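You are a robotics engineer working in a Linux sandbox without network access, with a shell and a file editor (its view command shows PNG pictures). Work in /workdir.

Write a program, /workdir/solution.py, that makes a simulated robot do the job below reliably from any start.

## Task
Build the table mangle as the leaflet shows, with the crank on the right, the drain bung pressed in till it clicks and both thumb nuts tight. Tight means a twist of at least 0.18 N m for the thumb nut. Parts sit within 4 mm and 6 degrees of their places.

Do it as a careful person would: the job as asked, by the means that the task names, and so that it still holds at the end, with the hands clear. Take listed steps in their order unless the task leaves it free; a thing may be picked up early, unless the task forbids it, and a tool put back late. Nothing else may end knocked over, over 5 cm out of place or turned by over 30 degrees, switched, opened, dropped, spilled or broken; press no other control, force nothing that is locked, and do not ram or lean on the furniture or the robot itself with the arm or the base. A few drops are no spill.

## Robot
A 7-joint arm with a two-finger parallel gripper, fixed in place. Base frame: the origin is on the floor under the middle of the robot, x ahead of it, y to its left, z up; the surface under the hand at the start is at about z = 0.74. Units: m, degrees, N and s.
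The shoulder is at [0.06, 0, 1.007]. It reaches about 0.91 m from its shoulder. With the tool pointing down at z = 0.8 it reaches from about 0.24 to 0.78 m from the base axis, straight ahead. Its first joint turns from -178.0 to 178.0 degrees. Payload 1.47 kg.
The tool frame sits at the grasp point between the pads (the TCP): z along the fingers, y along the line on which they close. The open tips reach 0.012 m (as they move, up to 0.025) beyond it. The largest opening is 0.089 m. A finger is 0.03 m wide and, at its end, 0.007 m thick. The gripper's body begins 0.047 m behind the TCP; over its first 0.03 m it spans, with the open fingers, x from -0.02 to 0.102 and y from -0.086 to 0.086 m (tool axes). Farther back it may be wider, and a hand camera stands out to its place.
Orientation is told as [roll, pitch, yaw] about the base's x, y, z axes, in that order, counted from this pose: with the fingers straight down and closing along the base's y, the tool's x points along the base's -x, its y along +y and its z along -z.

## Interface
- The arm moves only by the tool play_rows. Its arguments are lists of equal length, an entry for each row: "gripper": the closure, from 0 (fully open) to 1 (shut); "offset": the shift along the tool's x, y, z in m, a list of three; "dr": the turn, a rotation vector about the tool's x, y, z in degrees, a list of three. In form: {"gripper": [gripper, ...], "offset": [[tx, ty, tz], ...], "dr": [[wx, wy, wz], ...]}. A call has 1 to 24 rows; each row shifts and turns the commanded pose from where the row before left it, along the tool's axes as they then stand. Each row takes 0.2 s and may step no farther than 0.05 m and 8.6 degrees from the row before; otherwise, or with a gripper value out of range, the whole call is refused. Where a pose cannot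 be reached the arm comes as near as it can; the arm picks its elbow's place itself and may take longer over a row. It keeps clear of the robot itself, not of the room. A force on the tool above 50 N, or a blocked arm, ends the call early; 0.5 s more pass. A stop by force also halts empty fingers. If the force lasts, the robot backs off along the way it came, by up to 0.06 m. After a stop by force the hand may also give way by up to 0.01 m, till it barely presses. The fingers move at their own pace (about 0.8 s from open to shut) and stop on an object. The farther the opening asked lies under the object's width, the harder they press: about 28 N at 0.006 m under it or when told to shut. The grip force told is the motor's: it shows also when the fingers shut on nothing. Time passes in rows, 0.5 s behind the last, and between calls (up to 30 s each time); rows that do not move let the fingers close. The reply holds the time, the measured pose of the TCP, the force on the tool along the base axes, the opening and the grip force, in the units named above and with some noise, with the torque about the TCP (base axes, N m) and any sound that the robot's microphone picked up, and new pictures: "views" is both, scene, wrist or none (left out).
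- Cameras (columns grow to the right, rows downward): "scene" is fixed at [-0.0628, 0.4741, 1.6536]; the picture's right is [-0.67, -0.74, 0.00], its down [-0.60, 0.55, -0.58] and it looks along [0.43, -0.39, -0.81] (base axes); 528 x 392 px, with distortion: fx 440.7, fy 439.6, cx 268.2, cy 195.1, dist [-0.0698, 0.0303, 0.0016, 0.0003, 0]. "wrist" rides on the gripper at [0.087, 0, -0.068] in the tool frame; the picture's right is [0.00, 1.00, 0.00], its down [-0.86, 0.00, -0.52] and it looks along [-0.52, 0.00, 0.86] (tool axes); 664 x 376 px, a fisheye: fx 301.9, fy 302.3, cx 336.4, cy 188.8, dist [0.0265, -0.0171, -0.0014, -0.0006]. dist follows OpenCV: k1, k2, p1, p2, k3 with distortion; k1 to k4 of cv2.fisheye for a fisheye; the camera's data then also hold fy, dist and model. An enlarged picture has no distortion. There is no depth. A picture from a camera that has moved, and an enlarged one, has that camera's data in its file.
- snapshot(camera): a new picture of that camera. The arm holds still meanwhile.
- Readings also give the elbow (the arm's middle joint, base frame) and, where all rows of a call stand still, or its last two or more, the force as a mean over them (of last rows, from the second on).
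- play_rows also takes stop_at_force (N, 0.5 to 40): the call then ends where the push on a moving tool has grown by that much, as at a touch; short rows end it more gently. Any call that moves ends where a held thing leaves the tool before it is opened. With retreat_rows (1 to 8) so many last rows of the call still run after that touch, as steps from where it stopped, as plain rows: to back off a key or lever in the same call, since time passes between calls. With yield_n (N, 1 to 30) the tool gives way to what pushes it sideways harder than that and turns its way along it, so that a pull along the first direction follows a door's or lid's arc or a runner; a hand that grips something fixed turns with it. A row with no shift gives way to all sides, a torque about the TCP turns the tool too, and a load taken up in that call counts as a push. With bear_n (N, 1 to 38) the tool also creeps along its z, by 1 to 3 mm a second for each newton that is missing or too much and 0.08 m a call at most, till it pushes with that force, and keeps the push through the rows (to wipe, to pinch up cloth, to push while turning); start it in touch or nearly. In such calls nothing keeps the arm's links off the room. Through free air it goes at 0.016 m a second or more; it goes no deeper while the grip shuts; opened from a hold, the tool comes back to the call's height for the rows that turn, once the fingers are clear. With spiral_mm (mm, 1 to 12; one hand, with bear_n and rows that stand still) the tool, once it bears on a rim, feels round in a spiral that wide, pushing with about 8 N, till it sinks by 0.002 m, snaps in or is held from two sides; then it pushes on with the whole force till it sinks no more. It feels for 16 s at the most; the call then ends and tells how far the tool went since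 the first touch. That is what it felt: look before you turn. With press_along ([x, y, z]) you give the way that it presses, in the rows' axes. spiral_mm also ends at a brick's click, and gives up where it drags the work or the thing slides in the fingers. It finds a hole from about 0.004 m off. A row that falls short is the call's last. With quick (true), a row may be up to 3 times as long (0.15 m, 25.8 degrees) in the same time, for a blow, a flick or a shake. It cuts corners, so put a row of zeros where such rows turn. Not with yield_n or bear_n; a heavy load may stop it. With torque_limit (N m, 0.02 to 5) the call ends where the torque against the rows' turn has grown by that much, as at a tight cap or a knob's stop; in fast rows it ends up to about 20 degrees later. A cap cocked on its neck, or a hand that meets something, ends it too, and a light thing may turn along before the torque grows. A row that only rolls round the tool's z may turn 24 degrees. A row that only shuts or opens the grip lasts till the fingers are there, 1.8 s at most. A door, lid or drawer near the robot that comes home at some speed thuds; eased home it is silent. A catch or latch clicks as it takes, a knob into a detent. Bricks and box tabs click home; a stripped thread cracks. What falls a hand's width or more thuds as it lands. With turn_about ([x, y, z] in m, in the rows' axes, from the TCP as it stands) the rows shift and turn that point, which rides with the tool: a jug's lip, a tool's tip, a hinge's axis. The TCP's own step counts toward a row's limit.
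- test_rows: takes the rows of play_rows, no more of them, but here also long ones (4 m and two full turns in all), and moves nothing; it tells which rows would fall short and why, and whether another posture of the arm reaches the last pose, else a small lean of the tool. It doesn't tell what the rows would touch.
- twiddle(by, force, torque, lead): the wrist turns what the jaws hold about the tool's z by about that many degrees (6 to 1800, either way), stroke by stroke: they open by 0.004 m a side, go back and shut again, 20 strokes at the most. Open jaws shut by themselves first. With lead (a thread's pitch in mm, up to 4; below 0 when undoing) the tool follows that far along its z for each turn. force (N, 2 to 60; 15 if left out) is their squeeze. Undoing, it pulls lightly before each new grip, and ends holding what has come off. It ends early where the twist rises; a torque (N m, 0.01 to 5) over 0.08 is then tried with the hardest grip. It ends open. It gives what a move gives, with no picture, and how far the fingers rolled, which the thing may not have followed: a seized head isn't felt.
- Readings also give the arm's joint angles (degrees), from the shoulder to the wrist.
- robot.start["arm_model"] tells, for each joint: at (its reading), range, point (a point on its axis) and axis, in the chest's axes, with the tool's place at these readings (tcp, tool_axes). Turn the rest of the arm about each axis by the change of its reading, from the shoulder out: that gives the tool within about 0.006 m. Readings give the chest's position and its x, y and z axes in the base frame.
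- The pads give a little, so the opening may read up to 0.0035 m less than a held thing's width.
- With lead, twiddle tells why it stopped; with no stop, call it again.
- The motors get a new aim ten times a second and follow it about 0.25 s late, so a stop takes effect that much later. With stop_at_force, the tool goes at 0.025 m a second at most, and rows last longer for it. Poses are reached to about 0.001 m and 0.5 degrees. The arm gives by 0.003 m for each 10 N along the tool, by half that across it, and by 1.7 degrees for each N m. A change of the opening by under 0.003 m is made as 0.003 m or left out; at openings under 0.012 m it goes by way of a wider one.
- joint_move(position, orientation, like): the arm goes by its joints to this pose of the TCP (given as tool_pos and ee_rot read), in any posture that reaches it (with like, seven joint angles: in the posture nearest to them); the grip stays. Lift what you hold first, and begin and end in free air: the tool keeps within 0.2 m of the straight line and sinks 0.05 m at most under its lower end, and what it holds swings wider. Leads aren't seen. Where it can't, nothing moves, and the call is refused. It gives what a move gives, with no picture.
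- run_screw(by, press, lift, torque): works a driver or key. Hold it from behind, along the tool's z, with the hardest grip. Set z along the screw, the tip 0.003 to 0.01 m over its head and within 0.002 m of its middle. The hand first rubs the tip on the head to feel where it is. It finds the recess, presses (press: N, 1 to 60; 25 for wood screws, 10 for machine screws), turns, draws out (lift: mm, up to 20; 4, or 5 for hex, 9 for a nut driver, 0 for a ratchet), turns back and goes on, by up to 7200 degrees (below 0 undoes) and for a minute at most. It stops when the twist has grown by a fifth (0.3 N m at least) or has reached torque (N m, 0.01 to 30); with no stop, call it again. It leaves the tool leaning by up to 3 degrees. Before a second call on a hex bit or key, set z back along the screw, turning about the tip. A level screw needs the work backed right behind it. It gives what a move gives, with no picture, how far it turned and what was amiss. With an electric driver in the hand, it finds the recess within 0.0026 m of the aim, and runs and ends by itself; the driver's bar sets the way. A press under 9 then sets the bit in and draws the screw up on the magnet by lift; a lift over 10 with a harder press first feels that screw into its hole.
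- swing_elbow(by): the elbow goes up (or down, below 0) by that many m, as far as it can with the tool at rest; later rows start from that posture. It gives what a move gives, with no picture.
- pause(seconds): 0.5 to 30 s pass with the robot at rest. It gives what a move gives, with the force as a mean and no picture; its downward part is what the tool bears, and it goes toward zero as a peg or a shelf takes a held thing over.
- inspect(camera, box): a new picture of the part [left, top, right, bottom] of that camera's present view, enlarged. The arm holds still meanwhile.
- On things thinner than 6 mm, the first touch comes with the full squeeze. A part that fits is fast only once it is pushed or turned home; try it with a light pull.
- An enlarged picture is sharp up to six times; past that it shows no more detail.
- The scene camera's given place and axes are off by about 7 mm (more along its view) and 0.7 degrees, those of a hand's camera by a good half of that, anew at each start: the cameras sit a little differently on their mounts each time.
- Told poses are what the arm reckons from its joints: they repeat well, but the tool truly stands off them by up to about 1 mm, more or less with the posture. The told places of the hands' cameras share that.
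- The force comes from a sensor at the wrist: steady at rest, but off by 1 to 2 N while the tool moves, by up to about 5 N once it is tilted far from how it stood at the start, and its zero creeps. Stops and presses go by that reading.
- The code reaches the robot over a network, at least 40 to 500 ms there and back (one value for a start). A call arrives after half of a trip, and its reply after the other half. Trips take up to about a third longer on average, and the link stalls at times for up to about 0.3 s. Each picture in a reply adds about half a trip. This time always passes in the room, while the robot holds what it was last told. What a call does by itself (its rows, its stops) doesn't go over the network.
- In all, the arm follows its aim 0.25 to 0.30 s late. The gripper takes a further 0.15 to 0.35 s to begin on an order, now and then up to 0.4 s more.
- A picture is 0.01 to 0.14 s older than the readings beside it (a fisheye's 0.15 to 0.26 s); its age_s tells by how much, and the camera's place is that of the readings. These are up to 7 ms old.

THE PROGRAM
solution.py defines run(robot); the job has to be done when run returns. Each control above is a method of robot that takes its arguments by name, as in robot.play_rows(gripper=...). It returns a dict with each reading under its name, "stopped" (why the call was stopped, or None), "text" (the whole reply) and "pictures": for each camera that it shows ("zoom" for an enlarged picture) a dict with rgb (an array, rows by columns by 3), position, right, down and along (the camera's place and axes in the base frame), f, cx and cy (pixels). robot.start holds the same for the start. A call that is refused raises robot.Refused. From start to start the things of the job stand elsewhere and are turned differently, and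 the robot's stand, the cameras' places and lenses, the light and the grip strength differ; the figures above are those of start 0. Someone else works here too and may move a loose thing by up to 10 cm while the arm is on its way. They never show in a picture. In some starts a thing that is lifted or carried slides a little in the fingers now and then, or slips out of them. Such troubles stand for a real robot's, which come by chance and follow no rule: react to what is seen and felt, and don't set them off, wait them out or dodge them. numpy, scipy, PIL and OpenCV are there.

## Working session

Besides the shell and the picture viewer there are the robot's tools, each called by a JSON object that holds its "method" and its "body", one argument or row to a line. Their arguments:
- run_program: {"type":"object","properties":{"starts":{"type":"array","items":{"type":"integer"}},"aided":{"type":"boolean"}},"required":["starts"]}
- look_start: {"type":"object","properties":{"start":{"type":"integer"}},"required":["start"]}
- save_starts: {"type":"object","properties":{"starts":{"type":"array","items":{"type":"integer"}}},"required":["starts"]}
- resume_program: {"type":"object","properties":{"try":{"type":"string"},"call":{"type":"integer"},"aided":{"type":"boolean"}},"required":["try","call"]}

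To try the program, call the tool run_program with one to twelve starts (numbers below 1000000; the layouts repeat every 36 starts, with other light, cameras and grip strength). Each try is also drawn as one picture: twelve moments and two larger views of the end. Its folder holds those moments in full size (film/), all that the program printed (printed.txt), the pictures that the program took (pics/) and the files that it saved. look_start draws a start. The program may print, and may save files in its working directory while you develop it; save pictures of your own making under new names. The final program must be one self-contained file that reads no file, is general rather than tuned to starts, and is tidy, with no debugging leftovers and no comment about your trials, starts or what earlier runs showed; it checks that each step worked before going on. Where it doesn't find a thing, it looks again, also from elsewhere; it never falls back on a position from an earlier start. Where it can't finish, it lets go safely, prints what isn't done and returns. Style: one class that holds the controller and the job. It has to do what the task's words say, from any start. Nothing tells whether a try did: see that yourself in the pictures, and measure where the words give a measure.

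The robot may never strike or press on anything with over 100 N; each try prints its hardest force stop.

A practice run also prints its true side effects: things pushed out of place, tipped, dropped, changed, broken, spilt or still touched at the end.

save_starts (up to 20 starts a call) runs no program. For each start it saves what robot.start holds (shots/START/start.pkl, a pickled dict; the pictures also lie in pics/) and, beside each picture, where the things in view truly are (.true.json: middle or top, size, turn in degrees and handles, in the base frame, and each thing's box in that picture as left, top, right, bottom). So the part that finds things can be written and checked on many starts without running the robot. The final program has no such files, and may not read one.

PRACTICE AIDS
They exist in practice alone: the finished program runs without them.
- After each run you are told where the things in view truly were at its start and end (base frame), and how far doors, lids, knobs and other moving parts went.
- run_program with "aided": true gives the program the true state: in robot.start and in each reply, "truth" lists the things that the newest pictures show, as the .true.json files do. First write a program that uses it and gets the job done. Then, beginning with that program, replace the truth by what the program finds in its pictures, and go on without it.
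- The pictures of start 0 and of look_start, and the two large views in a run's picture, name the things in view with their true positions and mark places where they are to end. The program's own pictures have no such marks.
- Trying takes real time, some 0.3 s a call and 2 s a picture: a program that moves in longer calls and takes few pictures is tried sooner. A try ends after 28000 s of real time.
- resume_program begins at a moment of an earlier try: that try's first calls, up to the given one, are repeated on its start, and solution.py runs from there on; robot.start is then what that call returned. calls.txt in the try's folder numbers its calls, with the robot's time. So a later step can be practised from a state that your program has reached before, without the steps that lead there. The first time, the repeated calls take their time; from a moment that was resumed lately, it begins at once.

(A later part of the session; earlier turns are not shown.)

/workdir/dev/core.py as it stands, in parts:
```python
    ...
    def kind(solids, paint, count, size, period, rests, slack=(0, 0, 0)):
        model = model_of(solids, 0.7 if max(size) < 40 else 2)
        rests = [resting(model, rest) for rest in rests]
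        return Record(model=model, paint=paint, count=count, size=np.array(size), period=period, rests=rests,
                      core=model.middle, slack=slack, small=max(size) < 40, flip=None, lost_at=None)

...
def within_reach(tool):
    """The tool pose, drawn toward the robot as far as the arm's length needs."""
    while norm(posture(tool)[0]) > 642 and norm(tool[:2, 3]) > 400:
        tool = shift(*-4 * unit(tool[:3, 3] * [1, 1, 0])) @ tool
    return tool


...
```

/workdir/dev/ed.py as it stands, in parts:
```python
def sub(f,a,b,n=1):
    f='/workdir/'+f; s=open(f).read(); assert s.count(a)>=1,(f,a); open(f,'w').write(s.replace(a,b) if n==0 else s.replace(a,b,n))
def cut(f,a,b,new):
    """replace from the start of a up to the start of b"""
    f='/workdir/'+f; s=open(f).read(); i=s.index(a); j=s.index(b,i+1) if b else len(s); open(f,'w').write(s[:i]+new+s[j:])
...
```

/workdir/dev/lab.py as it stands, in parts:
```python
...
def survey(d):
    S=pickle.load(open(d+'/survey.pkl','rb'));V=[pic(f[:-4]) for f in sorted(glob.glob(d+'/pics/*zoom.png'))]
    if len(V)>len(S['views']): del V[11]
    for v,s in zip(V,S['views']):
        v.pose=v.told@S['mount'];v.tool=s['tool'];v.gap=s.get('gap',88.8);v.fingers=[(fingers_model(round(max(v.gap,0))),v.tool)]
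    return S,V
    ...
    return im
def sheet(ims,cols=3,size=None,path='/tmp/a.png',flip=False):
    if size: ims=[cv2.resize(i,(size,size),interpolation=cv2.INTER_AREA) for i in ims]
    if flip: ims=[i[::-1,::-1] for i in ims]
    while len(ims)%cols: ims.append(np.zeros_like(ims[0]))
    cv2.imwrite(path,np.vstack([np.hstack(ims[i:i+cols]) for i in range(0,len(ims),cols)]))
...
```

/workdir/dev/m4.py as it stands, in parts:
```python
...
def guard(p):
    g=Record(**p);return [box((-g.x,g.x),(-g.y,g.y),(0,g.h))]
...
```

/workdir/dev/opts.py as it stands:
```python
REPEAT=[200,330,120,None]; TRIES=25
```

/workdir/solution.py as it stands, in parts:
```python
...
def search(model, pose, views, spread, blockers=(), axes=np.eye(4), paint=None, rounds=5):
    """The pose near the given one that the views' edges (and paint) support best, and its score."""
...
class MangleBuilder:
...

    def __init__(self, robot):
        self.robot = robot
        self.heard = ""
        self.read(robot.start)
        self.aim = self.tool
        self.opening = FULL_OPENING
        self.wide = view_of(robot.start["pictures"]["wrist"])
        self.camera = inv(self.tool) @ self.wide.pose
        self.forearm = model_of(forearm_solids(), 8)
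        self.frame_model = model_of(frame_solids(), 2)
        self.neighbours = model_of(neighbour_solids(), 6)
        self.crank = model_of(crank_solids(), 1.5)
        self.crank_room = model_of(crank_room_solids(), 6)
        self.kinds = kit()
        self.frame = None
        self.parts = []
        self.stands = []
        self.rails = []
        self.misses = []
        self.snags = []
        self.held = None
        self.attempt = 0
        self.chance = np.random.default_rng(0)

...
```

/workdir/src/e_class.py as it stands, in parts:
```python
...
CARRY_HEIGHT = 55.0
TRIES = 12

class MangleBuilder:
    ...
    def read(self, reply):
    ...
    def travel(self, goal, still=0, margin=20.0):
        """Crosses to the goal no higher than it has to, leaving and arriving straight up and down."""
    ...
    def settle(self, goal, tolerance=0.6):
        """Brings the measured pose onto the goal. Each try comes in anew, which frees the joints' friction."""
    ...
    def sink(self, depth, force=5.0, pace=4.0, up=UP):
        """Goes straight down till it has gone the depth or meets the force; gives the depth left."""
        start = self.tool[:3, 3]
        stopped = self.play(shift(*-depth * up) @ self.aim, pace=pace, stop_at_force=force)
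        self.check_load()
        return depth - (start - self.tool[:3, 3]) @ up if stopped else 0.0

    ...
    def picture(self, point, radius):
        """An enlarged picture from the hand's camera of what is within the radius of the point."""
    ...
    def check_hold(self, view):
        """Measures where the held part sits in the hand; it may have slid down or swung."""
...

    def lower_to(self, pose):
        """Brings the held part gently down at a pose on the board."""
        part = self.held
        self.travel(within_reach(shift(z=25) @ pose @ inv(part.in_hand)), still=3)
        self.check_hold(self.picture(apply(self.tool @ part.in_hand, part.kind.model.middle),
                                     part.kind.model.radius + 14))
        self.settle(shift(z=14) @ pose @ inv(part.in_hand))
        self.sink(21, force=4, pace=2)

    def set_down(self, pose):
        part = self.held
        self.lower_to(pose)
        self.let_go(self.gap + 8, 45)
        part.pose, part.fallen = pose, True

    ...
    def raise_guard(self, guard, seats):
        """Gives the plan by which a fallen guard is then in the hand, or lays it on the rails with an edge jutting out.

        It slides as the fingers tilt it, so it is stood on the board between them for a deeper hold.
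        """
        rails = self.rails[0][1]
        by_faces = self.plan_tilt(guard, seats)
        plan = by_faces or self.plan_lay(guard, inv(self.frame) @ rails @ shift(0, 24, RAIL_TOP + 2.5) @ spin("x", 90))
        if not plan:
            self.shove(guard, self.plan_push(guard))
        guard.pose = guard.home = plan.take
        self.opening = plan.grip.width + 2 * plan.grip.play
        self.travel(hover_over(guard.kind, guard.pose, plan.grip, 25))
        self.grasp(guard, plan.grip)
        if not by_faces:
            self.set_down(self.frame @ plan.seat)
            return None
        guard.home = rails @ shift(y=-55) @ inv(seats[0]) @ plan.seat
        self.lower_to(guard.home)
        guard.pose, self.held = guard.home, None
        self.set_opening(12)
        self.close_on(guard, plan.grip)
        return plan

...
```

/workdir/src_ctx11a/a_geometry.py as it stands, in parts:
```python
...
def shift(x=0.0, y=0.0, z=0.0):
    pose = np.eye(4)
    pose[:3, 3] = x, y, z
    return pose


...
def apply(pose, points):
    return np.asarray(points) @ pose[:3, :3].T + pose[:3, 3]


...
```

```bash
cd /workdir && grep -v "match\|   frame\|elbow\|plan None" runs/046_start72/log.txt | cut -c1-190 | sed -n '112,220p'
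```

```text
 2449   seat guard pic 104 merit 0.10 sup 0.48 n 281 off 4.5 [-1.1 61.9 12.8 | -0.6 -0.0 0.0]
 2467   stock () {'fallen': True} ['guard[182.4 125.9 1.2 | 88.7 -9.4 -9.4]'] missing [] 2.1s
 2482   FORGET guard [182.4 125.9 1.2 | 88.7 -9.4 -9.4] pic 111 merit 1.63 firm 0.96
 2488   plan cost 7.9 lift 0.0 take [182.8 125.9 2.5 | -12.9 -120.8 120.8] grip [-3.6 -21.6 30.0 | -89.8 7.9 -7.9] 0.9s
 2497    sink 7.8 left 0.0 F [-0.7 -1.2 -0.7] 
 2503    ROBOT stopped in row 4: the held thing left the tool; the commanded pose is now the measured one [235.9 126.3 79.6 | -7.3 -169.7 -0.5] [-26.5, 22.1, -0.2, 111.4, 12.1, 51.1, -119.8]
 2503   SLIP guard after 141.0 s, 3739 mm [235.1 156.5 56.9 | -5.3 -124.7 124.9] call 1038
 2503   FORGET guard [235.1 156.5 56.9 | -5.3 -124.7 124.9] pic 112 merit 1.41 firm 0.79
 2503 SAY Trouble: the guard slipped out of the fingers. pic 112 call 1038
 2518   seat guard pic 113 merit 0.06 sup 0.27 n 207 off 4.8 [-1.0 62.4 12.6 | -0.2 -0.1 -0.1]
 2535   stock () {'fallen': True} ['guard[186.5 66.9 2.9 | 9.1 121.8 122.8]'] missing [] 1.8s
 2549   FORGET guard [186.5 66.9 2.9 | 9.1 121.8 122.8] pic 120 merit 1.57 firm 0.93
 2555   plan cost 6.8 lift 0.0 take [196.1 125.8 2.5 | -10.0 -122.4 122.4] grip [-0.0 -19.4 30.0 | -0.0 -127.3 -127.3] 0.5s
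 2570    sink 7.7 left 0.0 F [-0.6 -0.7 -0.3] 
 2577    hold guard pic 122 0.99 249 [-0.7  0.7  1. ] [-0.1 -0.2 -0.3]
 2581    sink 21.0 left 8.0 F [-0.7 -0.8  0. ] [270.5 179.5 15.9 | 0.0 -127.0 127.4]
 2581    carried 219.2 s 5712 mm top 57
 2601   FORGET guard [270.2 178.2 15.2 | -0.2 -127.2 127.2] pic 125 merit 1.50 firm 0.85
 2608   plan cost 45.9 lift 0.0 take [271.4 179.9 15.1 | 57.7 0.8 -0.4] grip [-30.0 0.0 61.7 | 180.0 0.0 0.0] 0.1s
 2616    sink 29.2 left 0.0 F [ 0.5 -3.7 -1.2] 
 2624    hold guard pic 127 0.87 241 [ 1.2  0.4 19.1] [ 0.2  0.4 -0.4]
 2630    sink 21.0 left 8.6 F [-0.8 -0.8  0.2] [270.6 99.5 0.0 | -0.1 0.1 -0.3]
 2635    sink 20.8 left 0.0 F [-0.4 -0.9 -0.4] 
 2638   DOOM None
 2645    hold guard pic 128 0.78 240 [-0.   0.4 -1.4] [0. 0. 0.]
 2653    settle [-0.8  0.9  0.1] 9
 2655    slot None [-0.7 56.7 38.2 | -12.8 0.1 -0.0] dz 0.2 [ 0.14  0.06 -0.01]
 2656    slot None [-0.6 56.9 35.5 | -11.9 0.4 0.0] dz 1.3 [0.1  0.12 0.04]
 2658    slot None [-0.6 56.9 35.4 | -11.5 0.5 0.0] dz 2.6 [0.04 0.25 0.03]
 2660    hold guard pic 129 0.80 239 [ 0.   0.  -0.4] [-0.   0.  -0.1]
 2670    slot None [0.1 56.5 37.9 | -12.6 -0.1 0.2] dz -0.0 [ 0.11  0.06 -0.01]
 2671    slot None [0.6 56.8 35.5 | -11.6 0.1 0.2] dz 1.2 [ 0.22  0.06 -0.03]
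 2672    slot None [0.3 56.7 33.4 | -11.3 0.2 0.1] dz 0.5 [0.24 0.03 0.  ]
 2683   seat guard pic 130 merit 1.37 sup 0.99 n 285 off 1.6 [-0.5 57.3 13.4 | 1.5 -0.1 -0.0]
 2683 SAY The mangle is built. pic 130 call 1132
 2691 mem 340 cpu 84
```

```bash
cd /workdir && cp -r src src_ctx12a && cat > /tmp/e.py <<'E'
exec(open('/workdir/dev/ed.py').read())
cut(E,'    def lower_to(self, pose):','    def set_down(self, pose):','''    def lower_to(self, pose, height=14):
        """Brings the held part down at a pose on the board, feeling its way from that height on."""
        part = self.held
        self.travel(within_reach(shift(z=height + 11) @ pose @ inv(part.in_hand)), still=3)
        self.check_hold(self.picture(apply(self.tool @ part.in_hand, part.kind.model.middle),
                                     part.kind.model.radius + 14))
        self.settle(shift(z=height) @ pose @ inv(part.in_hand))
        self.sink(height + 7, force=4, pace=2)

''')
sub(E,'self.lower_to(guard.home)','self.lower_to(guard.home, 32)')
sub(E,'TRIES = 12','TRIES = 16')
E
python3 /tmp/e.py; cat src/a_geometry.py src/c_vision.py src/z_run.py; awk 'length>120{print FILENAME":"FNR": "length}' src/*.py; nproc
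```

```text
"""Builds the table mangle in the leaflet's order.

Lengths are in mm and angles in degrees; a pose is a 4 x 4 matrix. Every part has a model
made of convex solids, which serves to find it in pictures and to keep the hand clear of it.
The frame's axes: x toward the crank, y toward the back, z up from the board.
"""
from functools import lru_cache
from itertools import groupby, islice, product
from types import SimpleNamespace as Record

import cv2
import numpy as np
from numpy.linalg import inv, norm
from scipy.ndimage import maximum_filter1d
from scipy.spatial import ConvexHull
from scipy.spatial.transform import Rotation


# ---------------------------------------------------------------- poses and solids

def shift(x=0.0, y=0.0, z=0.0):
    pose = np.eye(4)
    pose[:3, 3] = x, y, z
    return pose


def twist(vector):
    """The turn about a rotation vector."""
    pose = np.eye(4)
    pose[:3, :3] = Rotation.from_rotvec(vector, degrees=True).as_matrix()
    return pose


def spin(axis, angle):
    return twist(np.eye(3)["xyz".index(axis)] * angle)


def turn_of(pose):
    return Rotation.from_matrix(pose[:3, :3]).as_rotvec(degrees=True)


def apply(pose, points):
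    return np.asarray(points) @ pose[:3, :3].T + pose[:3, 3]


def unit(vector):
    return vector / (norm(vector, axis=-1, keepdims=True) + 1e-12)


def wrap(angle):
    return (angle + 180) % 360 - 180


def bearing_of(vector):
    return np.degrees(np.arctan2(vector[1], vector[0]))


def angle_between(a, b):
    return np.degrees(np.arccos(np.clip(unit(a) @ unit(b), -1, 1)))


def swing(a, b):
    """The rotation vector of the shortest turn from direction a to direction b."""
    axis = np.cross(a, b)
    return angle_between(a, b) * (unit(axis) if norm(axis) > 1e-9 else np.array([1.0, 0, 0]))


UP = np.array([0.0, 0.0, 1.0])
FINGERS_DOWN = spin("x", 180)


def block(xs, ys, zs):
    return np.array(list(product(xs, ys, zs)), float)


def lathe(profile, axis="z", at=(0, 0, 0), sides=32):
    """A round solid from (place on the axis, radius) pairs."""
    angles = np.arange(sides) * 2 * np.pi / sides
    points = np.array([(r * np.cos(a), r * np.sin(a), h) for h, r in profile for a in angles])
    return np.roll(points, "xyz".index(axis) - 2, axis=1) + at


def edge_points(hull, spacing):
    """Points along a hull's edges: place, direction and the normals of the two faces."""
    face, side = np.nonzero(hull.neighbors > np.arange(len(hull.neighbors))[:, None])
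    left, right = hull.equations[face, :3], hull.equations[hull.neighbors[face, side], :3]
    start = hull.points[hull.simplices[face, (side + 1) % 3]]
    span = hull.points[hull.simplices[face, (side + 2) % 3]] - start
    length = norm(span, axis=1) * ((left * right).sum(1) < 0.9999)
    ends = np.cumsum(length)
    marks = np.arange(spacing / 2, ends[-1], spacing)
    edge = np.searchsorted(ends, marks)
    along = 1 - (ends[edge] - marks) / length[edge]
    return start[edge] + along[:, None] * span[edge], unit(span[edge]), left[edge], right[edge]


def model_of(solids, spacing):
    """A body made of convex solids, with points on the edges that can show."""
    hulls = [ConvexHull(solid) for solid in solids]
    faces = [np.unique(hull.equations.round(5), axis=0) for hull in hulls]
    corners = [hull.points[hull.vertices] for hull in hulls]
    points, tangents, left, right = map(np.vstack, zip(*(edge_points(h, spacing) for h in hulls)))
    angles = (np.arange(16)[:, None] + 0.5) * np.pi / 8
    across = np.cross(tangents, left)
    ring = points[:, None] + 0.15 * (np.cos(angles) * left[:, None] + np.sin(angles) * across[:, None])
    buried = np.zeros(ring.shape[:2], bool)
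    for planes, solid in zip(faces, corners):
        near = ((points > solid.min(0) - 1) & (points < solid.max(0) + 1)).all(1)
        buried[near] |= (ring[near] @ planes[:, :3].T + planes[:, 3]).max(2) < 1e-4
    count = buried.sum(1)
    sharp = (left * right).sum(1) < 0.93
    keep = np.where(sharp, (count != 8) & (count < 15), count <= 8)
    _, sparse = np.unique(np.floor(points[keep] / 3), axis=0, return_index=True)
    low, high = np.vstack(corners).min(0), np.vstack(corners).max(0)
    return Record(faces=faces, corners=corners, points=points[keep], tangents=tangents[keep],
                  left=left[keep], right=right[keep], sharp=sharp[keep], skin=points[keep][sparse],
                  bounds=np.array([(solid.min(0), solid.max(0)) for solid in corners]),
                  middle=(low + high) / 2, half=(high - low) / 2, radius=norm(high - low) / 2)


def hidden_by(model, eye, points):
    """Which of the points the model hides from the eye (all in the model's axes)."""
    length = norm(eye - points, axis=1)
    rays = (eye - points) / length[:, None]
    middles, radii = model.bounds.mean(1) - eye, norm(np.ptp(model.bounds, axis=1), axis=1) / 2
    passing = (middles @ rays.T) ** 2 > ((middles ** 2).sum(1) - radii ** 2)[:, None]
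    hidden = np.zeros(len(points), bool)
    for index in np.flatnonzero(passing.any(1)):
        planes, near = model.faces[index], np.flatnonzero(passing[index] & ~hidden)
        rate = planes[:, :3] @ rays[near].T + 1e-9
        cross = -(planes[:, :3] @ points[near].T + planes[:, 3:] + 0.05) / rate
        enter = np.where(rate < 0, cross, 0).max(0)
        leave = np.where(rate > 0, cross, length[near]).min(0)
        hidden[near] = leave - np.maximum(enter, 0) > 0.3
    return hidden


def distance_to(model, points, limit):
    """How far the nearest of the points is from the model, up to the limit."""
    points = points[(abs(points - model.middle) < model.half + limit).all(1)] if limit > 0 else points
    for planes, (low, high) in zip(model.faces, model.bounds) if len(points) else ():
        outside = np.maximum(low - points, points - high).max(1)
        near = outside < limit
        if near.any():
            depth = (points[near] @ planes[:, :3].T + planes[:, 3]).max(1)
            limit = min(limit, np.maximum(depth, outside[near]).min())
    return limit


def lowest_point(bodies):
    return min(apply(pose, corners)[:, 2].min() for model, pose in bodies for corners in model.corners)


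def extent(model, pose, way):
    """The least and the greatest place of a model along a direction."""
    places = apply(pose, np.vstack(model.corners)) @ way
    return places.min(), places.max()


def resting(model, pose):
    """The pose shifted so that the model lies on z = 0 with its middle over the origin."""
    return shift(*-apply(pose, model.middle)[:2], -lowest_point([(model, pose)])) @ pose


def clearance(bodies, obstacles, limit):
    """The least gap between two lists of (model, pose), up to the limit."""
    for (model, pose), (other, other_pose) in product(bodies, obstacles):
        between = inv(other_pose) @ pose
        if norm(apply(between, model.middle) - other.middle) < model.radius + other.radius + limit:
            limit = distance_to(other, apply(between, model.skin), limit)
            limit = distance_to(model, apply(inv(between), other.skin), limit)
    return limit


# ---------------------------------------------------------------- pictures

def view_of(picture):
    """A picture with its camera's pose as told."""
    u, _, w = np.linalg.svd(np.array([picture["right"], picture["down"], picture["along"]]).T)
    pose = shift(*np.array(picture["position"]) * 1000)
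    pose[:3, :3] = u @ w
    rgb = np.asarray(picture["rgb"], np.float32)
    return Record(pose=pose, lens=picture.get("model"), dist=picture.get("dist"),
                  focal=np.array([picture["f"], picture.get("fy", picture["f"])]),
                  centre=np.array([picture["cx"], picture["cy"]]), size=np.array(rgb.shape[1::-1]),
                  tone=cv2.GaussianBlur(np.log(rgb + 25), (0, 0), 0.8), fingers=[], edges=None, paint=None)


def pixels(view, points):
    """Where points, given in the camera's axes, show in its picture."""
    x, y, z = np.moveaxis(points, -1, 0)
    if view.lens == "fisheye":
        radius = np.hypot(x, y) + 1e-9
        angle = np.arctan2(radius, z)
        scale = angle * np.polyval([*view.dist[::-1], 1], angle ** 2) / radius
    else:
        scale = 1 / np.maximum(z, 1)
        if view.lens == "radial":
            k1, k2, _, _, k3 = view.dist
            scale = scale * np.polyval([k3, k2, k1, 1], np.minimum((x * x + y * y) * scale ** 2, 1.5))
    return np.stack([x * scale, y * scale], -1) * view.focal + view.centre


def project(view, points):
    return pixels(view, apply(inv(view.pose), points))


def in_picture(view, spots, border=0):
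    return ((spots > border) & (spots < view.size - 1 - border)).all(-1)


def sample(image, spots):
    spots = spots.astype(np.float32)
    return cv2.remap(image, spots[..., 0], spots[..., 1], cv2.INTER_LINEAR)


def unhidden(view, points, blockers):
    """Which of the points (base frame) are in the picture with nothing known before them."""
    clear = in_picture(view, project(view, points), 4)
    eye = view.pose[:3, 3]
    rays = unit(points - eye)
    for model, pose in [*blockers, *view.fingers]:
        middle = apply(pose, model.middle) - eye
        near = clear & ((rays @ middle) ** 2 > middle @ middle - model.radius ** 2)
        if near.any():
            back = inv(pose)
            clear[near] = ~hidden_by(model, apply(back, eye), apply(back, points[near]))
    return clear


def outline(view, model, pose, blockers, most):
    """The edge points that the view shows (base frame), their outward normals in the picture,
    and which of them lie on the model's rim."""
    eye = apply(inv(pose), view.pose[:3, 3])
    ray = eye - model.points
    left, right = (ray * model.left).sum(1) > 0, (ray * model.right).sum(1) > 0
    index = np.flatnonzero(np.where(model.sharp, left | right, left ^ right))
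    index = index[in_picture(view, project(view, apply(pose, model.points[index])), 4)]
    index = index[::1 + len(index) // (2 * most)]
    index = index[~hidden_by(model, eye, model.points[index])]
    index = index[unhidden(view, apply(pose, model.points[index]), blockers)]
    points = apply(pose, model.points[index])
    along, outward = (project(view, points + 0.1 * way[index] @ pose[:3, :3].T) - project(view, points)
                      for way in (model.tangents, model.left + model.right))
    normals = unit(along[:, ::-1] * [1, -1])
    normals[(normals * outward).sum(1) < 0] *= -1
    return points, normals, (left ^ right)[index]


def pyramid(field):
    """The field blurred by 1, 2, 4, 8 and 16 pixels; each level is half the size of the one before."""
    levels = [cv2.GaussianBlur(field.astype(np.float32), (0, 0), 1)]
    while len(levels) < 5:
        levels.append(cv2.GaussianBlur(cv2.pyrDown(levels[-1]), (0, 0), 0.75))
    return levels


def edges_at(view, spots, level):
    """Edge strength and direction (as a doubled angle) at the spots, blurred to a level of the pyramid."""
    if view.edges is None:
        dy, dx = np.gradient(view.tone, axis=(0, 1))
        field = np.dstack([(dx * dx - dy * dy).sum(2), 2 * (dx * dy).sum(2)])
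        view.edges = pyramid(field / ((dx * dx + dy * dy).sum(2)[..., None] + 0.035 ** 2))
    return sample(view.edges[level], spots / 2 ** level) * max(1, 2 ** level / 2.5)


def nearest_edges(view, spots, normals, reach):
    """The offset along each normal to the likeliest edge within reach; NaN where there is none."""
    steps = np.arange(-reach - 1, reach + 2)
    line = spots[:, None] + steps[:, None] * normals[:, None]
    along = normals[:, None, ::-1] * [1, -1]
    tone = sum(sample(view.tone, line + k * along) for k in (-1.5, 0, 1.5)) / 3
    slope = norm(tone[:, 2:] - tone[:, :-2], axis=2)
    before, here, after = slope[:, :-2], slope[:, 1:-1], slope[:, 2:]
    peaks = (here >= after) & (here > before) & (here > 0.05)
    merit = peaks * np.minimum(here, 0.3 + 0.1 * here) * np.exp(-0.5 * (steps[2:-2] / (0.6 * reach)) ** 2)
    best = np.arange(len(spots)), merit.argmax(1)
    bend = np.minimum(before[best] - 2 * here[best] + after[best], -1e-9)
    offset = steps[2:-2][best[1]] + 0.5 * (before[best] - after[best]) / bend
    return np.where(peaks.any(1), offset, np.nan)


def nudged(pose, pivot, change):
    """The pose shifted along and turned about the pivot's axes."""
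    return pivot @ shift(*change[:3]) @ twist(change[3:]) @ inv(pivot) @ pose


def pixel_rates(view, points, normals, pivot):
    """How fast edge points move along their normals with each of the six changes about the pivot."""
    axes = pivot[:3, :3].T
    motions = [*np.broadcast_to(axes[:, None], (3, *points.shape)),
               *np.radians(np.cross(axes[:, None], points - pivot[:3, 3]))]
    moved = project(view, points + 0.01 * np.array(motions)) - project(view, points)
    return (moved * normals).sum(2).T / 0.01


def pivot_of(model, pose, axes):
    """The axes, moved to the model's middle unless they have a place of their own."""
    return axes if axes[:3, 3].any() else shift(*apply(pose, model.middle)) @ axes


def search(model, pose, views, spread, blockers=(), axes=np.eye(4), paint=None, rounds=5):
    """The pose near the given one that the views' edges (and paint) support best, and its score."""
    chance = np.random.default_rng(0)
    spread = np.array(spread, float)
    score = 0.0
    for _ in range(rounds):
        pivot = pivot_of(model, pose, axes)
        changes = chance.uniform(-1, 1, (240, 6)) * spread
        changes[0] = 0
        turns = Rotation.from_rotvec(changes[:, 3:], degrees=True).as_matrix().transpose(0, 2, 1)
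        total, count = np.zeros(len(changes)), 0
        for view in views:
            points, normals, rim = outline(view, model, pose, blockers, 120)
            if len(points) < 12:
                continue
            spots = pixels(view, apply(inv(view.pose) @ pivot,
                                       apply(inv(pivot), points) @ turns + changes[:, None, :3]))
            wander = np.sqrt(((spots - spots[0]) ** 2).sum(2).mean())
            level = int(np.clip(np.round(np.log2(wander / 4 + 0.1)), 0, 4))
            doubled = np.c_[normals[:, 0] ** 2 - normals[:, 1] ** 2, 2 * normals[:, 0] * normals[:, 1]]
            total += (edges_at(view, spots, level) * doubled).sum((1, 2))
            if paint:
                step = (1 + 2 ** level) * normals * rim[:, None]
                inside, outside = (paint_at(view, paint, spots + s * step, level) for s in SIDES)
                total += (inside - 0.7 * outside).sum(1)
            count += len(points)
        if not count:
            return pose, 0.0
        pose, score = nudged(pose, pivot, changes[total.argmax()]), total.max() / count
        spread *= 0.55
    return pose, score


def fit(model, pose, views, doubt, blockers=(), axes=np.eye(4), reaches=(5, 4, 3, 3), mount_doubt=None):
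    """Draws the model's edges onto the views' edges by weighted least squares.

    doubt is how far off each of the six changes may be. With mount_doubt the cameras' common
    mounting error is fitted too and the views are put right. Gives the pose, the share of edge
    points that then lie on an edge (support), and that share among those that fix x or y (firm).
    """
    doubt = np.r_[doubt, np.zeros(6) if mount_doubt is None else mount_doubt]
    moved = np.zeros(12)
    for reach in reaches:
        pivot = pivot_of(model, pose, axes)
        rates, offsets = [np.zeros((0, 12))], [np.zeros(0)]
        for view in views:
            points, normals, _ = outline(view, model, pose, blockers, 700)
            if len(points):
                offsets.append(nearest_edges(view, project(view, points), normals, reach))
                rates.append(np.c_[pixel_rates(view, points, normals, pivot),
                                   -pixel_rates(view, points, normals, view.pose)] * doubt)
        rates, offsets, step = np.vstack(rates), np.concatenate(offsets), np.zeros(12)
        found = np.isfinite(offsets)
        if found.sum() < 12:
            return Record(pose=pose, support=0.0, firm=0.0, count=len(offsets))
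        for _ in range(5):
            misfit = (offsets - rates @ step)[found]
            weighted = rates[found].T * min(1, 60 / found.sum()) / (1 + (misfit / max(0.7, reach / 4)) ** 2)
            step = np.linalg.solve(weighted @ rates[found] + np.eye(12), weighted @ offsets[found] - moved)
        moved += step
        pose = nudged(pose, pivot, step[:6] * doubt[:6])
        for view in views if mount_doubt is not None else ():
            view.pose = nudged(view.pose, view.pose, step[6:] * doubt[6:])
    near = max(1.3, 0.45 * min(view.focal[0] / norm(view.pose[:3, 3] - pivot[:3, 3]) for view in views))
    hits, bearing = abs(offsets - rates @ step) < near, rates[:, :2] ** 2 + 1e-9
    return Record(pose=pose, support=hits.mean(), firm=(hits @ bearing / bearing.sum(0)).min(), count=len(hits))


# Ranges of red over green, green over blue and brightness (logarithms), told from the board's wood.
PAINTS = {"red": ((0.2, 3), (-0.6, -0.08), (-3, 1)),
          "gold": ((-0.1, 0.5), (0.22, 2), (-3, 1)),
          "black": ((-0.2, 0.1), (-0.4, -0.06), (-3, -0.7)),
          "wire": ((-0.14, 0.06), (-0.35, -0.07), (-3, 1)),
          "coils": ((-0.14, 0.12), (-0.35, 0.04), (-3, 1)),
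          "steel": ((-0.16, -0.03), (-0.35, -0.15), (-0.7, 1)),
          "slate": ((-0.28, -0.13), (-0.4, -0.21), (-1.1, -0.05)),
          "cream": ((-0.11, 0), (-0.18, -0.05), (-0.3, 1)),
          "copper": ((0.12, 0.42), (-0.1, 0.22), (-1.3, -0.2)),
          "blue": ((-0.8, 0.1), (-1.2, -0.33), (-2, 0.3))}
PAINT_SOFTNESS = (0.05, 0.06, 0.25)
WOOD = (0.1, 0.23)


def wood_among(colours):
    """The colour of the board: the commonest of the bright, mildly warm ones."""
    woody = colours[(abs(colours[:, :2] - WOOD) < (0.12, 0.13)).all(1) & (colours[:, 2] > 4.5)]
    if len(woody) < 0.04 * len(colours):
        return np.array([*WOOD, 5.25])
    return np.median(woody[woody[:, 2] >= np.percentile(woody[:, 2], 35)], axis=0)


def paint_at(view, paint, spots, level=0):
    """How much the spots look like the given paint, from 0 to 1, blurred to a level of the pyramid."""
    if view.paint != paint:
        red, green, blue = cv2.split(view.tone)
        colours, field = (red - green, green - blue, green), np.ones_like(red)
        wood = wood_among(np.column_stack([colour[::4, ::4].ravel() for colour in colours]))
        for colour, (low, high), softness in zip(colours, (PAINTS[paint] + wood[:, None]).tolist(), PAINT_SOFTNESS):
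            field = np.minimum(field, 0.5 + np.minimum(colour - low, high - colour) / softness)
        if paint == "coils":
            stripes = cv2.GaussianBlur(abs(green - cv2.GaussianBlur(green, (0, 0), 1.5)), (0, 0), 2)
            field = np.minimum(field, cv2.erode(stripes, np.ones((5, 5))) / 0.04 - 0.6)
        view.paint, view.painted = paint, pyramid(np.maximum(field, 0))
    return sample(view.painted[level], spots / 2 ** level)


def coiling(views, pose, blockers):
    """How much the views look like a spring's coils where one at the pose would show; about 0.7 if it is there."""
    points = apply(pose, lathe(product(range(4, 19, 2), (2, 4, 6)), sides=12))
    shares = [paint_at(view, "coils", project(view, points)[None])[0][unhidden(view, points, blockers)] for view in views]
    return np.concatenate(shares).sum() / max(sum(map(len, shares)), 100)


def paint_spots(views, kind, rest, grid, blockers, count):
    """The score, place and turn of the spots on a level grid where a part's outline best fits its paint."""
    seen, painted = np.full(grid.shape[:2], 0.3), np.zeros(grid.shape[:2])
    for view in views:
        clear = unhidden(view, grid.reshape(-1, 3), blockers).reshape(seen.shape)
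        seen += clear
        painted += clear * paint_at(view, "coils" if kind.paint == "wire" else kind.paint, project(view, grid))
    cell = norm(grid[0, 1, :2] - grid[0, 0, :2])
    half = abs(rest[:2, :3]) @ kind.size / 2 + 2
    steps = np.arange(-round(norm(half) / cell) - 4, round(norm(half) / cell) + 5) * cell
    turns = [0] if kind.small else range(0, 180, 10)
    scores = []
    for turn in turns:
        beyond = (abs(np.dstack(np.meshgrid(steps, steps)) @ spin("z", turn)[:2, :2]) - half).max(2)
        inner, ring = beyond < 0, (beyond > 3) & (beyond < 13)
        scores.append(cv2.filter2D(painted / seen, -1, inner / inner.sum() - ring / ring.sum()))
    best, spots = np.max(scores, axis=0), []
    while len(spots) < count and best.max() > 0.12:
        row, column = np.unravel_index(best.argmax(), best.shape)
        turn = turns[np.argmax([score[row, column] for score in scores])]
        spots.append((best[row, column], grid[row, column], turn))
        best[norm(grid - grid[row, column], axis=2) < 20 + half.max() / 2] = 0
    return spots


def run(robot):
    cv2.setNumThreads(1)
    MangleBuilder(robot).build()
src/c_vision.py:238: 122
src/e_class.py:106: 121
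src/e_class.py:325: 121
src/e_class.py:421: 131
src/e_class.py:517: 122
src/e_class.py:555: 121
2
```

```bash
cd /workdir && cat > dev/lint.py <<'E'
import ast,builtins,re,collections
s=open('/workdir/solution.py').read(); t=ast.parse(s)
words=collections.Counter(re.findall(r'[A-Za-z_]\w*',re.sub(r'""".*?"""','',s,flags=re.S)))
for n in ast.walk(t):
    if isinstance(n,ast.FunctionDef):
        if words[n.name]<2 and n.name not in('run','__init__'): print('unused def',n.name)
        stores={x.id for x in ast.walk(n) if isinstance(x,ast.Name) and isinstance(x.ctx,ast.Store)}|{a.arg for a in n.args.args}
        loads={x.id for x in ast.walk(n) if isinstance(x,ast.Name) and isinstance(x.ctx,ast.Load)}
        if stores-loads-{'_','self'}: print('unused in',n.name,stores-loads-{'_','self'})
glob={x.id for n in t.body if isinstance(n,ast.Assign) for x in ast.walk(n) if isinstance(x,ast.Name) and isinstance(x.ctx,ast.Store)}|{n.name for n in t.body if isinstance(n,(ast.FunctionDef,ast.ClassDef))}|{(a.asname or a.name) for n in t.body if isinstance(n,(ast.Import,ast.ImportFrom)) for a in n.names}
print('unused globals',[g for g in glob if words[g]<2])
def check(fn,outer):
    loc={x.id for x in ast.walk(fn) if isinstance(x,ast.Name) and isinstance(x.ctx,ast.Store)}|{a.arg for a in ast.walk(fn) if isinstance(a,ast.arg)}|{x.name for x in ast.walk(fn) if isinstance(x,(ast.FunctionDef,ast.ExceptHandler))}
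    for x in ast.walk(fn):
        if isinstance(x,ast.Name) and isinstance(x.ctx,ast.Load) and x.id not in loc|outer and not hasattr(builtins,x.id): print('undefined',x.id,fn.name)
for n in t.body:
    for f in (n.body if isinstance(n,ast.ClassDef) else [n]):
        if isinstance(f,ast.FunctionDef): check(f,glob)
C=[n for n in t.body if isinstance(n,ast.ClassDef)]; print('classes',[c.name for c in C])
have={f.name for f in C[0].body if isinstance(f,ast.FunctionDef)}|{x.attr for x in ast.walk(C[0]) if isinstance(x,ast.Attribute) and isinstance(x.ctx,ast.Store)}
print('missing attrs',{x.attr for x in ast.walk(C[0]) if isinstance(x,ast.Attribute) and isinstance(x.value,ast.Name) and x.value.id=='self'}-have)
print([l.strip() for l in s.split('\n') if re.search(r'\bprint\(|\bopen\(|pickle|truth',l)])
E
python3 dev/lint.py; cp solution.py dev/clean_047.py
```

```text
unused globals ['run']
classes ['MangleBuilder']
missing attrs set()
['print(f"Trouble: {trouble}.")', 'print(f"Trouble while withdrawing: {trouble}.")', 'print("The mangle is built.")', 'print(f"Stopped: {trouble}. Not done: {\', \'.join(name for name, _, _ in steps)}.")']
```

{"method": "run_program", "body": {
  "starts": [77,78,79,80],
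  "aided": false
}}

```text
start 77: the program ran to its end; ended at 1113 s after 413 calls; force stops 0; side effects: none; picture: runs/047_start77/film.png
truly, at the start (base frame, m): drip pan middle [0.078, 0.53, 0.759], turned -45.0 degrees; crank roller middle [0.453, 0.14, 0.771], turned 45.0 degrees; plain roller middle [0.177, 0.601, 0.776], turned 45.0 degrees; bronze bearing middle [0.477, 0.265, 0.762], turned -45.0 degrees; pressure block middle [0.577, 0.299, 0.765], turned 150.0 degrees; pressure spring middle [0.55, 0.348, 0.76], turned -33.0 degrees; bronze bearing middle [0.509, 0.188, 0.762], turned -48.0 degrees; pressure block middle [0.594, 0.136, 0.765], turned 28.0 degrees; pressure spring middle [0.532, 0.267, 0.76], turned -152.0 degrees; top bar middle [0.23, 0.661, 0.763], turned -45.0 degrees; splash guard middle [0.64, 0.301, 0.779], turned -45.0 degrees; thumb nut middle [0.629, 0.247, 0.757], turned 67.0 degrees; thumb nut middle [0.654, 0.188, 0.757], turned -45.0 degrees; drain bung middle [0.19, 0.366, 0.757], turned 166.0 degrees; mangle frame middle [0.342, 0.385, 0.846], turned -45.0 degrees; mangle board middle [0.353, 0.396, 0.751], turned -45.0 degrees
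truly, at the end (base frame, m): drip pan middle [0.34, 0.382, 0.773], turned -45.0 degrees; crank roller middle [0.356, 0.362, 0.803], turned -135.0 degrees; plain roller middle [0.34, 0.382, 0.862], turned 45.0 degrees; bronze bearing middle [0.413, 0.307, 0.812], turned -45.0 degrees; pressure block middle [0.414, 0.308, 0.889], turned 135.0 degrees; pressure spring middle [0.414, 0.307, 0.907], turned 22.0 degrees; bronze bearing middle [0.265, 0.456, 0.812], turned -45.0 degrees; pressure block middle [0.265, 0.456, 0.889], turned 135.0 degrees; pressure spring middle [0.265, 0.457, 0.907], turned -135.0 degrees; top bar middle [0.338, 0.382, 0.926], turned -45.0 degrees; splash guard middle [0.381, 0.423, 0.793], turned -45.0 degrees; thumb nut middle [0.251, 0.442, 0.94], turned 36.0 degrees; thumb nut middle [0.428, 0.322, 0.94], turned -67.0 degrees; drain bung middle [0.359, 0.323, 0.776], turned 63.0 degrees; mangle frame middle [0.342, 0.385, 0.846], turned -45.0 degrees; mangle board middle [0.354, 0.396, 0.751], turned -45.0 degrees
The mangle is built.

start 78: the program ran to its end; ended at 2259 s after 904 calls; force stops 0; side effects: none; picture: runs/047_start78/film.png
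truly, at the start (base frame, m): drip pan middle [0.155, 0.548, 0.759], turned -46.0 degrees; crank roller middle [0.524, 0.14, 0.771], turned 45.0 degrees; plain roller middle [0.247, 0.601, 0.776], turned 45.0 degrees; bronze bearing middle [0.548, 0.265, 0.762], turned -45.0 degrees; pressure block middle [0.633, 0.18, 0.765], turned -45.0 degrees; pressure spring middle [0.619, 0.373, 0.76], turned -171.0 degrees; bronze bearing middle [0.585, 0.231, 0.762], turned -64.0 degrees; pressure block middle [0.675, 0.138, 0.765], turned -45.0 degrees; pressure spring middle [0.643, 0.308, 0.76], turned -20.0 degrees; top bar middle [0.3, 0.661, 0.763], turned -45.0 degrees; splash guard middle [0.711, 0.301, 0.779], turned -45.0 degrees; thumb nut middle [0.705, 0.258, 0.757], turned -118.0 degrees; thumb nut middle [0.725, 0.188, 0.757], turned -45.0 degrees; drain bung middle [0.226, 0.389, 0.757], turned -124.0 degrees
truly, at the end (base frame, m): drip pan middle [0.412, 0.382, 0.773], turned -45.0 degrees; crank roller middle [0.427, 0.364, 0.803], turned -135.0 degrees; plain roller middle [0.41, 0.382, 0.861], turned 45.0 degrees; bronze bearing middle [0.484, 0.308, 0.812], turned -45.0 degrees; pressure block middle [0.485, 0.308, 0.889], turned -45.0 degrees; bronze bearing middle [0.336, 0.457, 0.812], turned -45.0 degrees; pressure block middle [0.336, 0.456, 0.889], turned -45.0 degrees; top bar middle [0.41, 0.382, 0.926], turned -45.0 degrees; splash guard middle [0.452, 0.423, 0.793], turned -45.0 degrees; thumb nut middle [0.499, 0.322, 0.94], turned -131.0 degrees; thumb nut middle [0.321, 0.442, 0.94], turned -59.0 degrees; drain bung middle [0.431, 0.323, 0.776], turned 86.0 degrees; mangle frame middle [0.413, 0.385, 0.846], turned -45.0 degrees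; mangle board middle [0.424, 0.396, 0.751], turned -45.0 degrees
Trouble: the spring slipped out of the fingers.
Trouble: the fingers met something at the spring.
Trouble: the fingers missed the spring.
Trouble: the spring is not where it was.
Trouble: the spring is not where it was.
Trouble: the spring is not where it was.
Trouble: the fingers met something at the spring.
Trouble: the fingers missed the spring.
Trouble: the spring is not where it was.
Trouble: the fingers met something at the spring.
Trouble: the arm fell short.
The mangle is built.

start 79: the program ran to its end; ended at 1226 s after 433 calls; force stops 0; side effects: none; picture: runs/047_start79/film.png
truly, at the start (base frame, m): drip pan middle [0.38, 0.32, 0.759], turned -90.0 degrees; crank roller middle [0.369, -0.222, 0.771], turned 0.0 degrees; plain roller middle [0.5, 0.3, 0.776], turned 0.0 degrees; bronze bearing middle [0.475, -0.15, 0.762], turned -90.0 degrees; pressure block middle [0.475, -0.27, 0.765], turned -90.0 degrees; pressure spring middle [0.553, -0.123, 0.76], turned -22.0 degrees; bronze bearing middle [0.445, -0.196, 0.762], turned 93.0 degrees; pressure block middle [0.52, -0.257, 0.765], turned 9.0 degrees; pressure spring middle [0.433, -0.339, 0.76], turned 99.0 degrees; top bar middle [0.581, 0.277, 0.763], turned 89.0 degrees; splash guard middle [0.615, -0.24, 0.779], turned -90.0 degrees; thumb nut middle [0.577, -0.233, 0.757], turned -154.0 degrees; thumb nut middle [0.545, -0.33, 0.757], turned -90.0 degrees; drain bung middle [0.355, 0.111, 0.757], turned 123.0 degrees; mangle frame middle [0.464, 0.03, 0.846], turned -90.0 degrees; mangle board middle [0.48, 0.03, 0.751], turned -90.0 degrees
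truly, at the end (base frame, m): drip pan middle [0.46, 0.029, 0.773], turned -90.0 degrees; crank roller middle [0.458, 0.001, 0.803], turned 180.0 degrees; plain roller middle [0.461, 0.029, 0.862], turned -180.0 degrees; bronze bearing middle [0.46, -0.076, 0.812], turned -90.0 degrees; pressure block middle [0.46, 0.135, 0.889], turned -90.0 degrees; pressure spring middle [0.458, -0.075, 0.907], turned -20.0 degrees; bronze bearing middle [0.46, 0.134, 0.812], turned 90.0 degrees; pressure block middle [0.46, -0.075, 0.889], turned 90.0 degrees; pressure spring middle [0.458, 0.135, 0.907], turned 80.0 degrees; top bar middle [0.461, 0.029, 0.926], turned 90.0 degrees; splash guard middle [0.518, 0.029, 0.793], turned -90.0 degrees; thumb nut middle [0.44, 0.135, 0.94], turned -175.0 degrees; thumb nut middle [0.481, -0.075, 0.94], turned -103.0 degrees; drain bung middle [0.432, -0.027, 0.776], turned 19.0 degrees; mangle frame middle [0.464, 0.03, 0.846], turned -90.0 degrees; mangle board middle [0.48, 0.03, 0.751], turned -90.0 degrees
The mangle is built.

start 80: the program ran to its end; ended at 1207 s after 421 calls; force stops 0; side effects: none; picture: runs/047_start80/film.png
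truly, at the start (base frame, m): drip pan middle [0.184, 0.424, 0.759], turned -45.0 degrees; crank roller middle [0.559, 0.034, 0.771], turned 45.0 degrees; plain roller middle [0.283, 0.495, 0.776], turned 38.0 degrees; bronze bearing middle [0.559, 0.154, 0.762], turned -36.0 degrees; pressure block middle [0.667, 0.058, 0.765], turned 148.0 degrees; pressure spring middle [0.634, 0.229, 0.76], turned 115.0 degrees; bronze bearing middle [0.655, 0.13, 0.762], turned -40.0 degrees; pressure block middle [0.711, 0.032, 0.765], turned -45.0 degrees; pressure spring middle [0.675, 0.166, 0.76], turned -45.0 degrees; top bar middle [0.336, 0.555, 0.763], turned -45.0 degrees; splash guard middle [0.746, 0.195, 0.779], turned -45.0 degrees; thumb nut middle [0.718, 0.124, 0.757], turned -45.0 degrees; thumb nut middle [0.773, 0.108, 0.757], turned -100.0 degrees; drain bung middle [0.254, 0.318, 0.762], turned -45.0 degrees; mangle frame middle [0.448, 0.279, 0.846], turned -45.0 degrees; mangle board middle [0.46, 0.29, 0.751], turned -45.0 degrees
truly, at the end (base frame, m): drip pan middle [0.447, 0.276, 0.773], turned -45.0 degrees; crank roller middle [0.462, 0.255, 0.803], turned -135.0 degrees; plain roller middle [0.445, 0.277, 0.861], turned 45.0 degrees; bronze bearing middle [0.519, 0.201, 0.812], turned 135.0 degrees; pressure block middle [0.52, 0.202, 0.889], turned 135.0 degrees; pressure spring middle [0.52, 0.202, 0.907], turned 149.0 degrees; bronze bearing middle [0.371, 0.35, 0.812], turned -45.0 degrees; pressure block middle [0.371, 0.35, 0.889], turned -45.0 degrees; top bar middle [0.445, 0.276, 0.926], turned -45.0 degrees; splash guard middle [0.487, 0.317, 0.793], turned -45.0 degrees; thumb nut middle [0.357, 0.336, 0.94], turned -62.0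 degrees; thumb nut middle [0.534, 0.216, 0.94], turned -146.0 degrees; drain bung middle [0.465, 0.217, 0.776], turned -71.0 degrees; mangle frame middle [0.448, 0.279, 0.846], turned -45.0 degrees; mangle board middle [0.46, 0.29, 0.751], turned -45.0 degrees
The mangle is built.
```

```bash
cd /workdir && ls runs/047_start78 runs/047_start78/film && ls runs/047_start78/pics | wc -l && head -c 600 runs/047_start78/calls.txt
```

```text
runs/047_start78:
calls.txt
film
film.png
pics
printed.txt
solution.py

runs/047_start78/film:
00_0s.png
01_67s.png
02_121s.png
03_202s.png
04_313s.png
05_487s.png
06_796s.png
07_988s.png
08_1217s.png
09_1502s.png
10_1893s.png
11_2259s.png
446
1 1.6 s play_rows
2 3.5 s play_rows
3 7.9 s play_rows
4 9.1 s joint_move
5 12.2 s play_rows
6 12.4 s inspect
7 16.7 s play_rows
8 16.9 s inspect
9 21.1 s play_rows
10 21.3 s inspect
11 24.8 s play_rows
12 25.0 s inspect
13 29.2 s play_rows
14 29.3 s inspect
15 34.9 s play_rows
16 35.0 s inspect
17 38.5 s play_rows
18 38.6 s inspect
19 42.2 s play_rows
20 42.3 s inspect
21 55.1 s play_rows
22 55.2 s inspect
23 57.4 s play_rows
24 57.5 s inspect
25 61.5 s play_rows
26 61.7 s inspect
27 63.4 s play_rows
28 65.1 s play_rows
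29 66.7 s play_rows
30 68.0 s play_rows
31 69.1 s play_rows
32 70.1 s play
```

View /workdir/runs/047_start78/film.png

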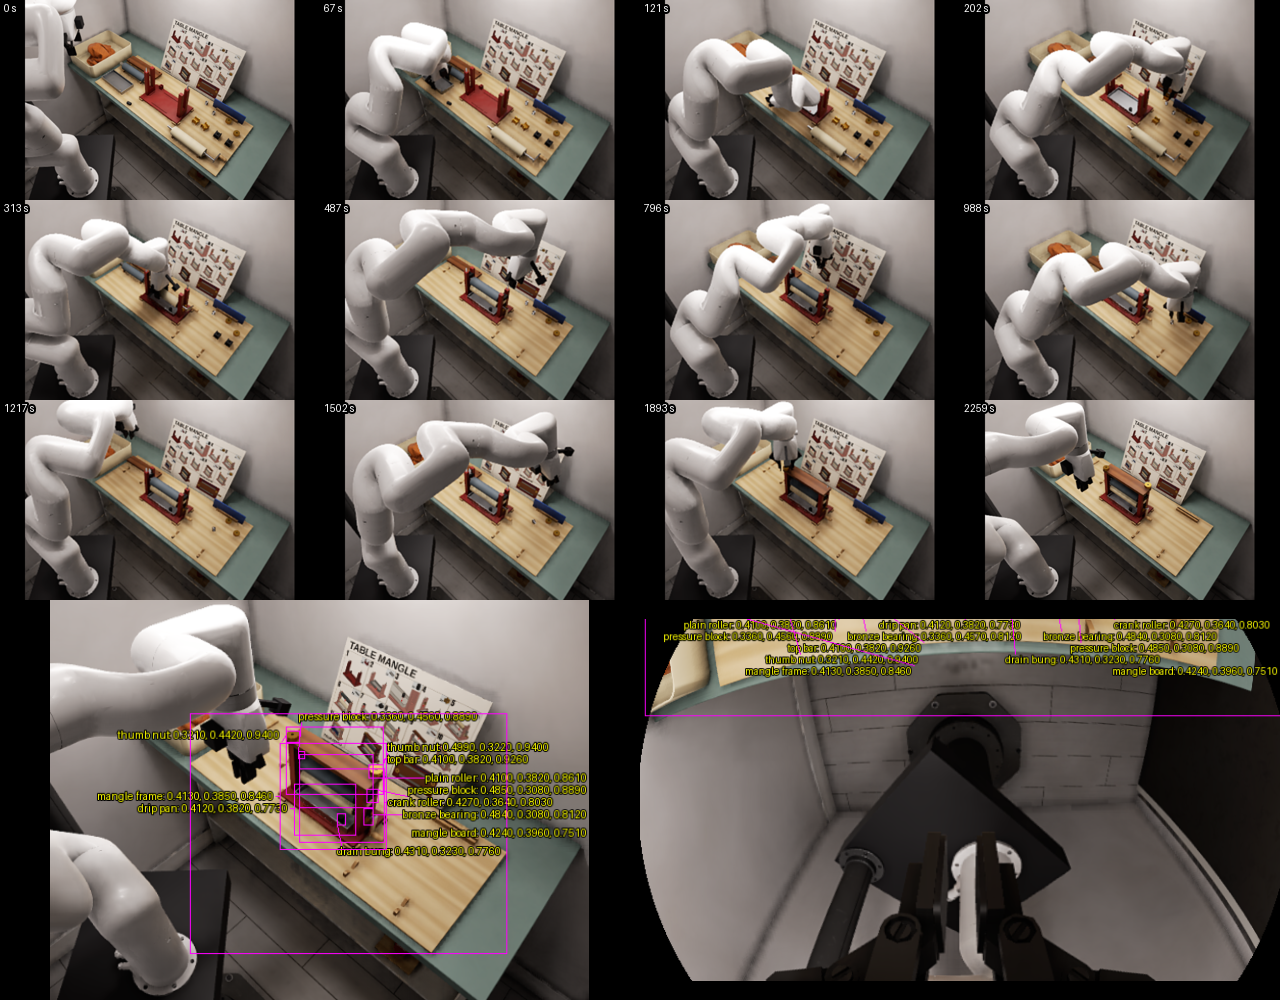

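```bash
cd /workdir && ls runs/047_start78/pics | head -5; cat > dev/strip.py <<'E'
# usage: strip.py RUNGLOB t0 t1 [cols size]: the zoom pictures of a clean run between two times
import sys,glob,cv2,numpy as np,os
d=glob.glob('/workdir/runs/'+sys.argv[1])[0]; t0,t1=float(sys.argv[2]),float(sys.argv[3]); cols=int(sys.argv[4]) if len(sys.argv)>4 else 8; size=int(sys.argv[5]) if len(sys.argv)>5 else 200
calls=[l.split() for l in open(d+'/calls.txt')]; ins=[(int(c[0]),float(c[1])) for c in calls if c[3]=='inspect']
F=sorted(glob.glob(d+'/pics/*zoom.png'),key=lambda f:int(os.path.basename(f).split('_')[0])); print(len(F),len(ins))
ims=[]
for (n,t),f in zip(ins,F):
    if t0<=t<=t1:
        im=cv2.resize(cv2.imread(f),(size,size),interpolation=cv2.INTER_AREA); im=(255*(im/255)**0.8).astype(np.uint8)
        cv2.putText(im,'%s c%d %.0fs'%(os.path.basename(f).split('_')[0],n,t),(3,14),0,0.45,(255,0,255),1); ims.append(im)
print(len(ims))
while len(ims)%cols: ims.append(np.zeros_like(ims[0]))
cv2.imwrite('/tmp/a.png',np.vstack([np.hstack(ims[i:i+cols]) for i in range(0,len(ims),cols)]))
E
python3 dev/strip.py 047_start78 470 1000 9 200
```

```text
000_scene.json
000_scene.png
000_wrist.json
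000_wrist.png
007_zoom.json
221 221
65
```

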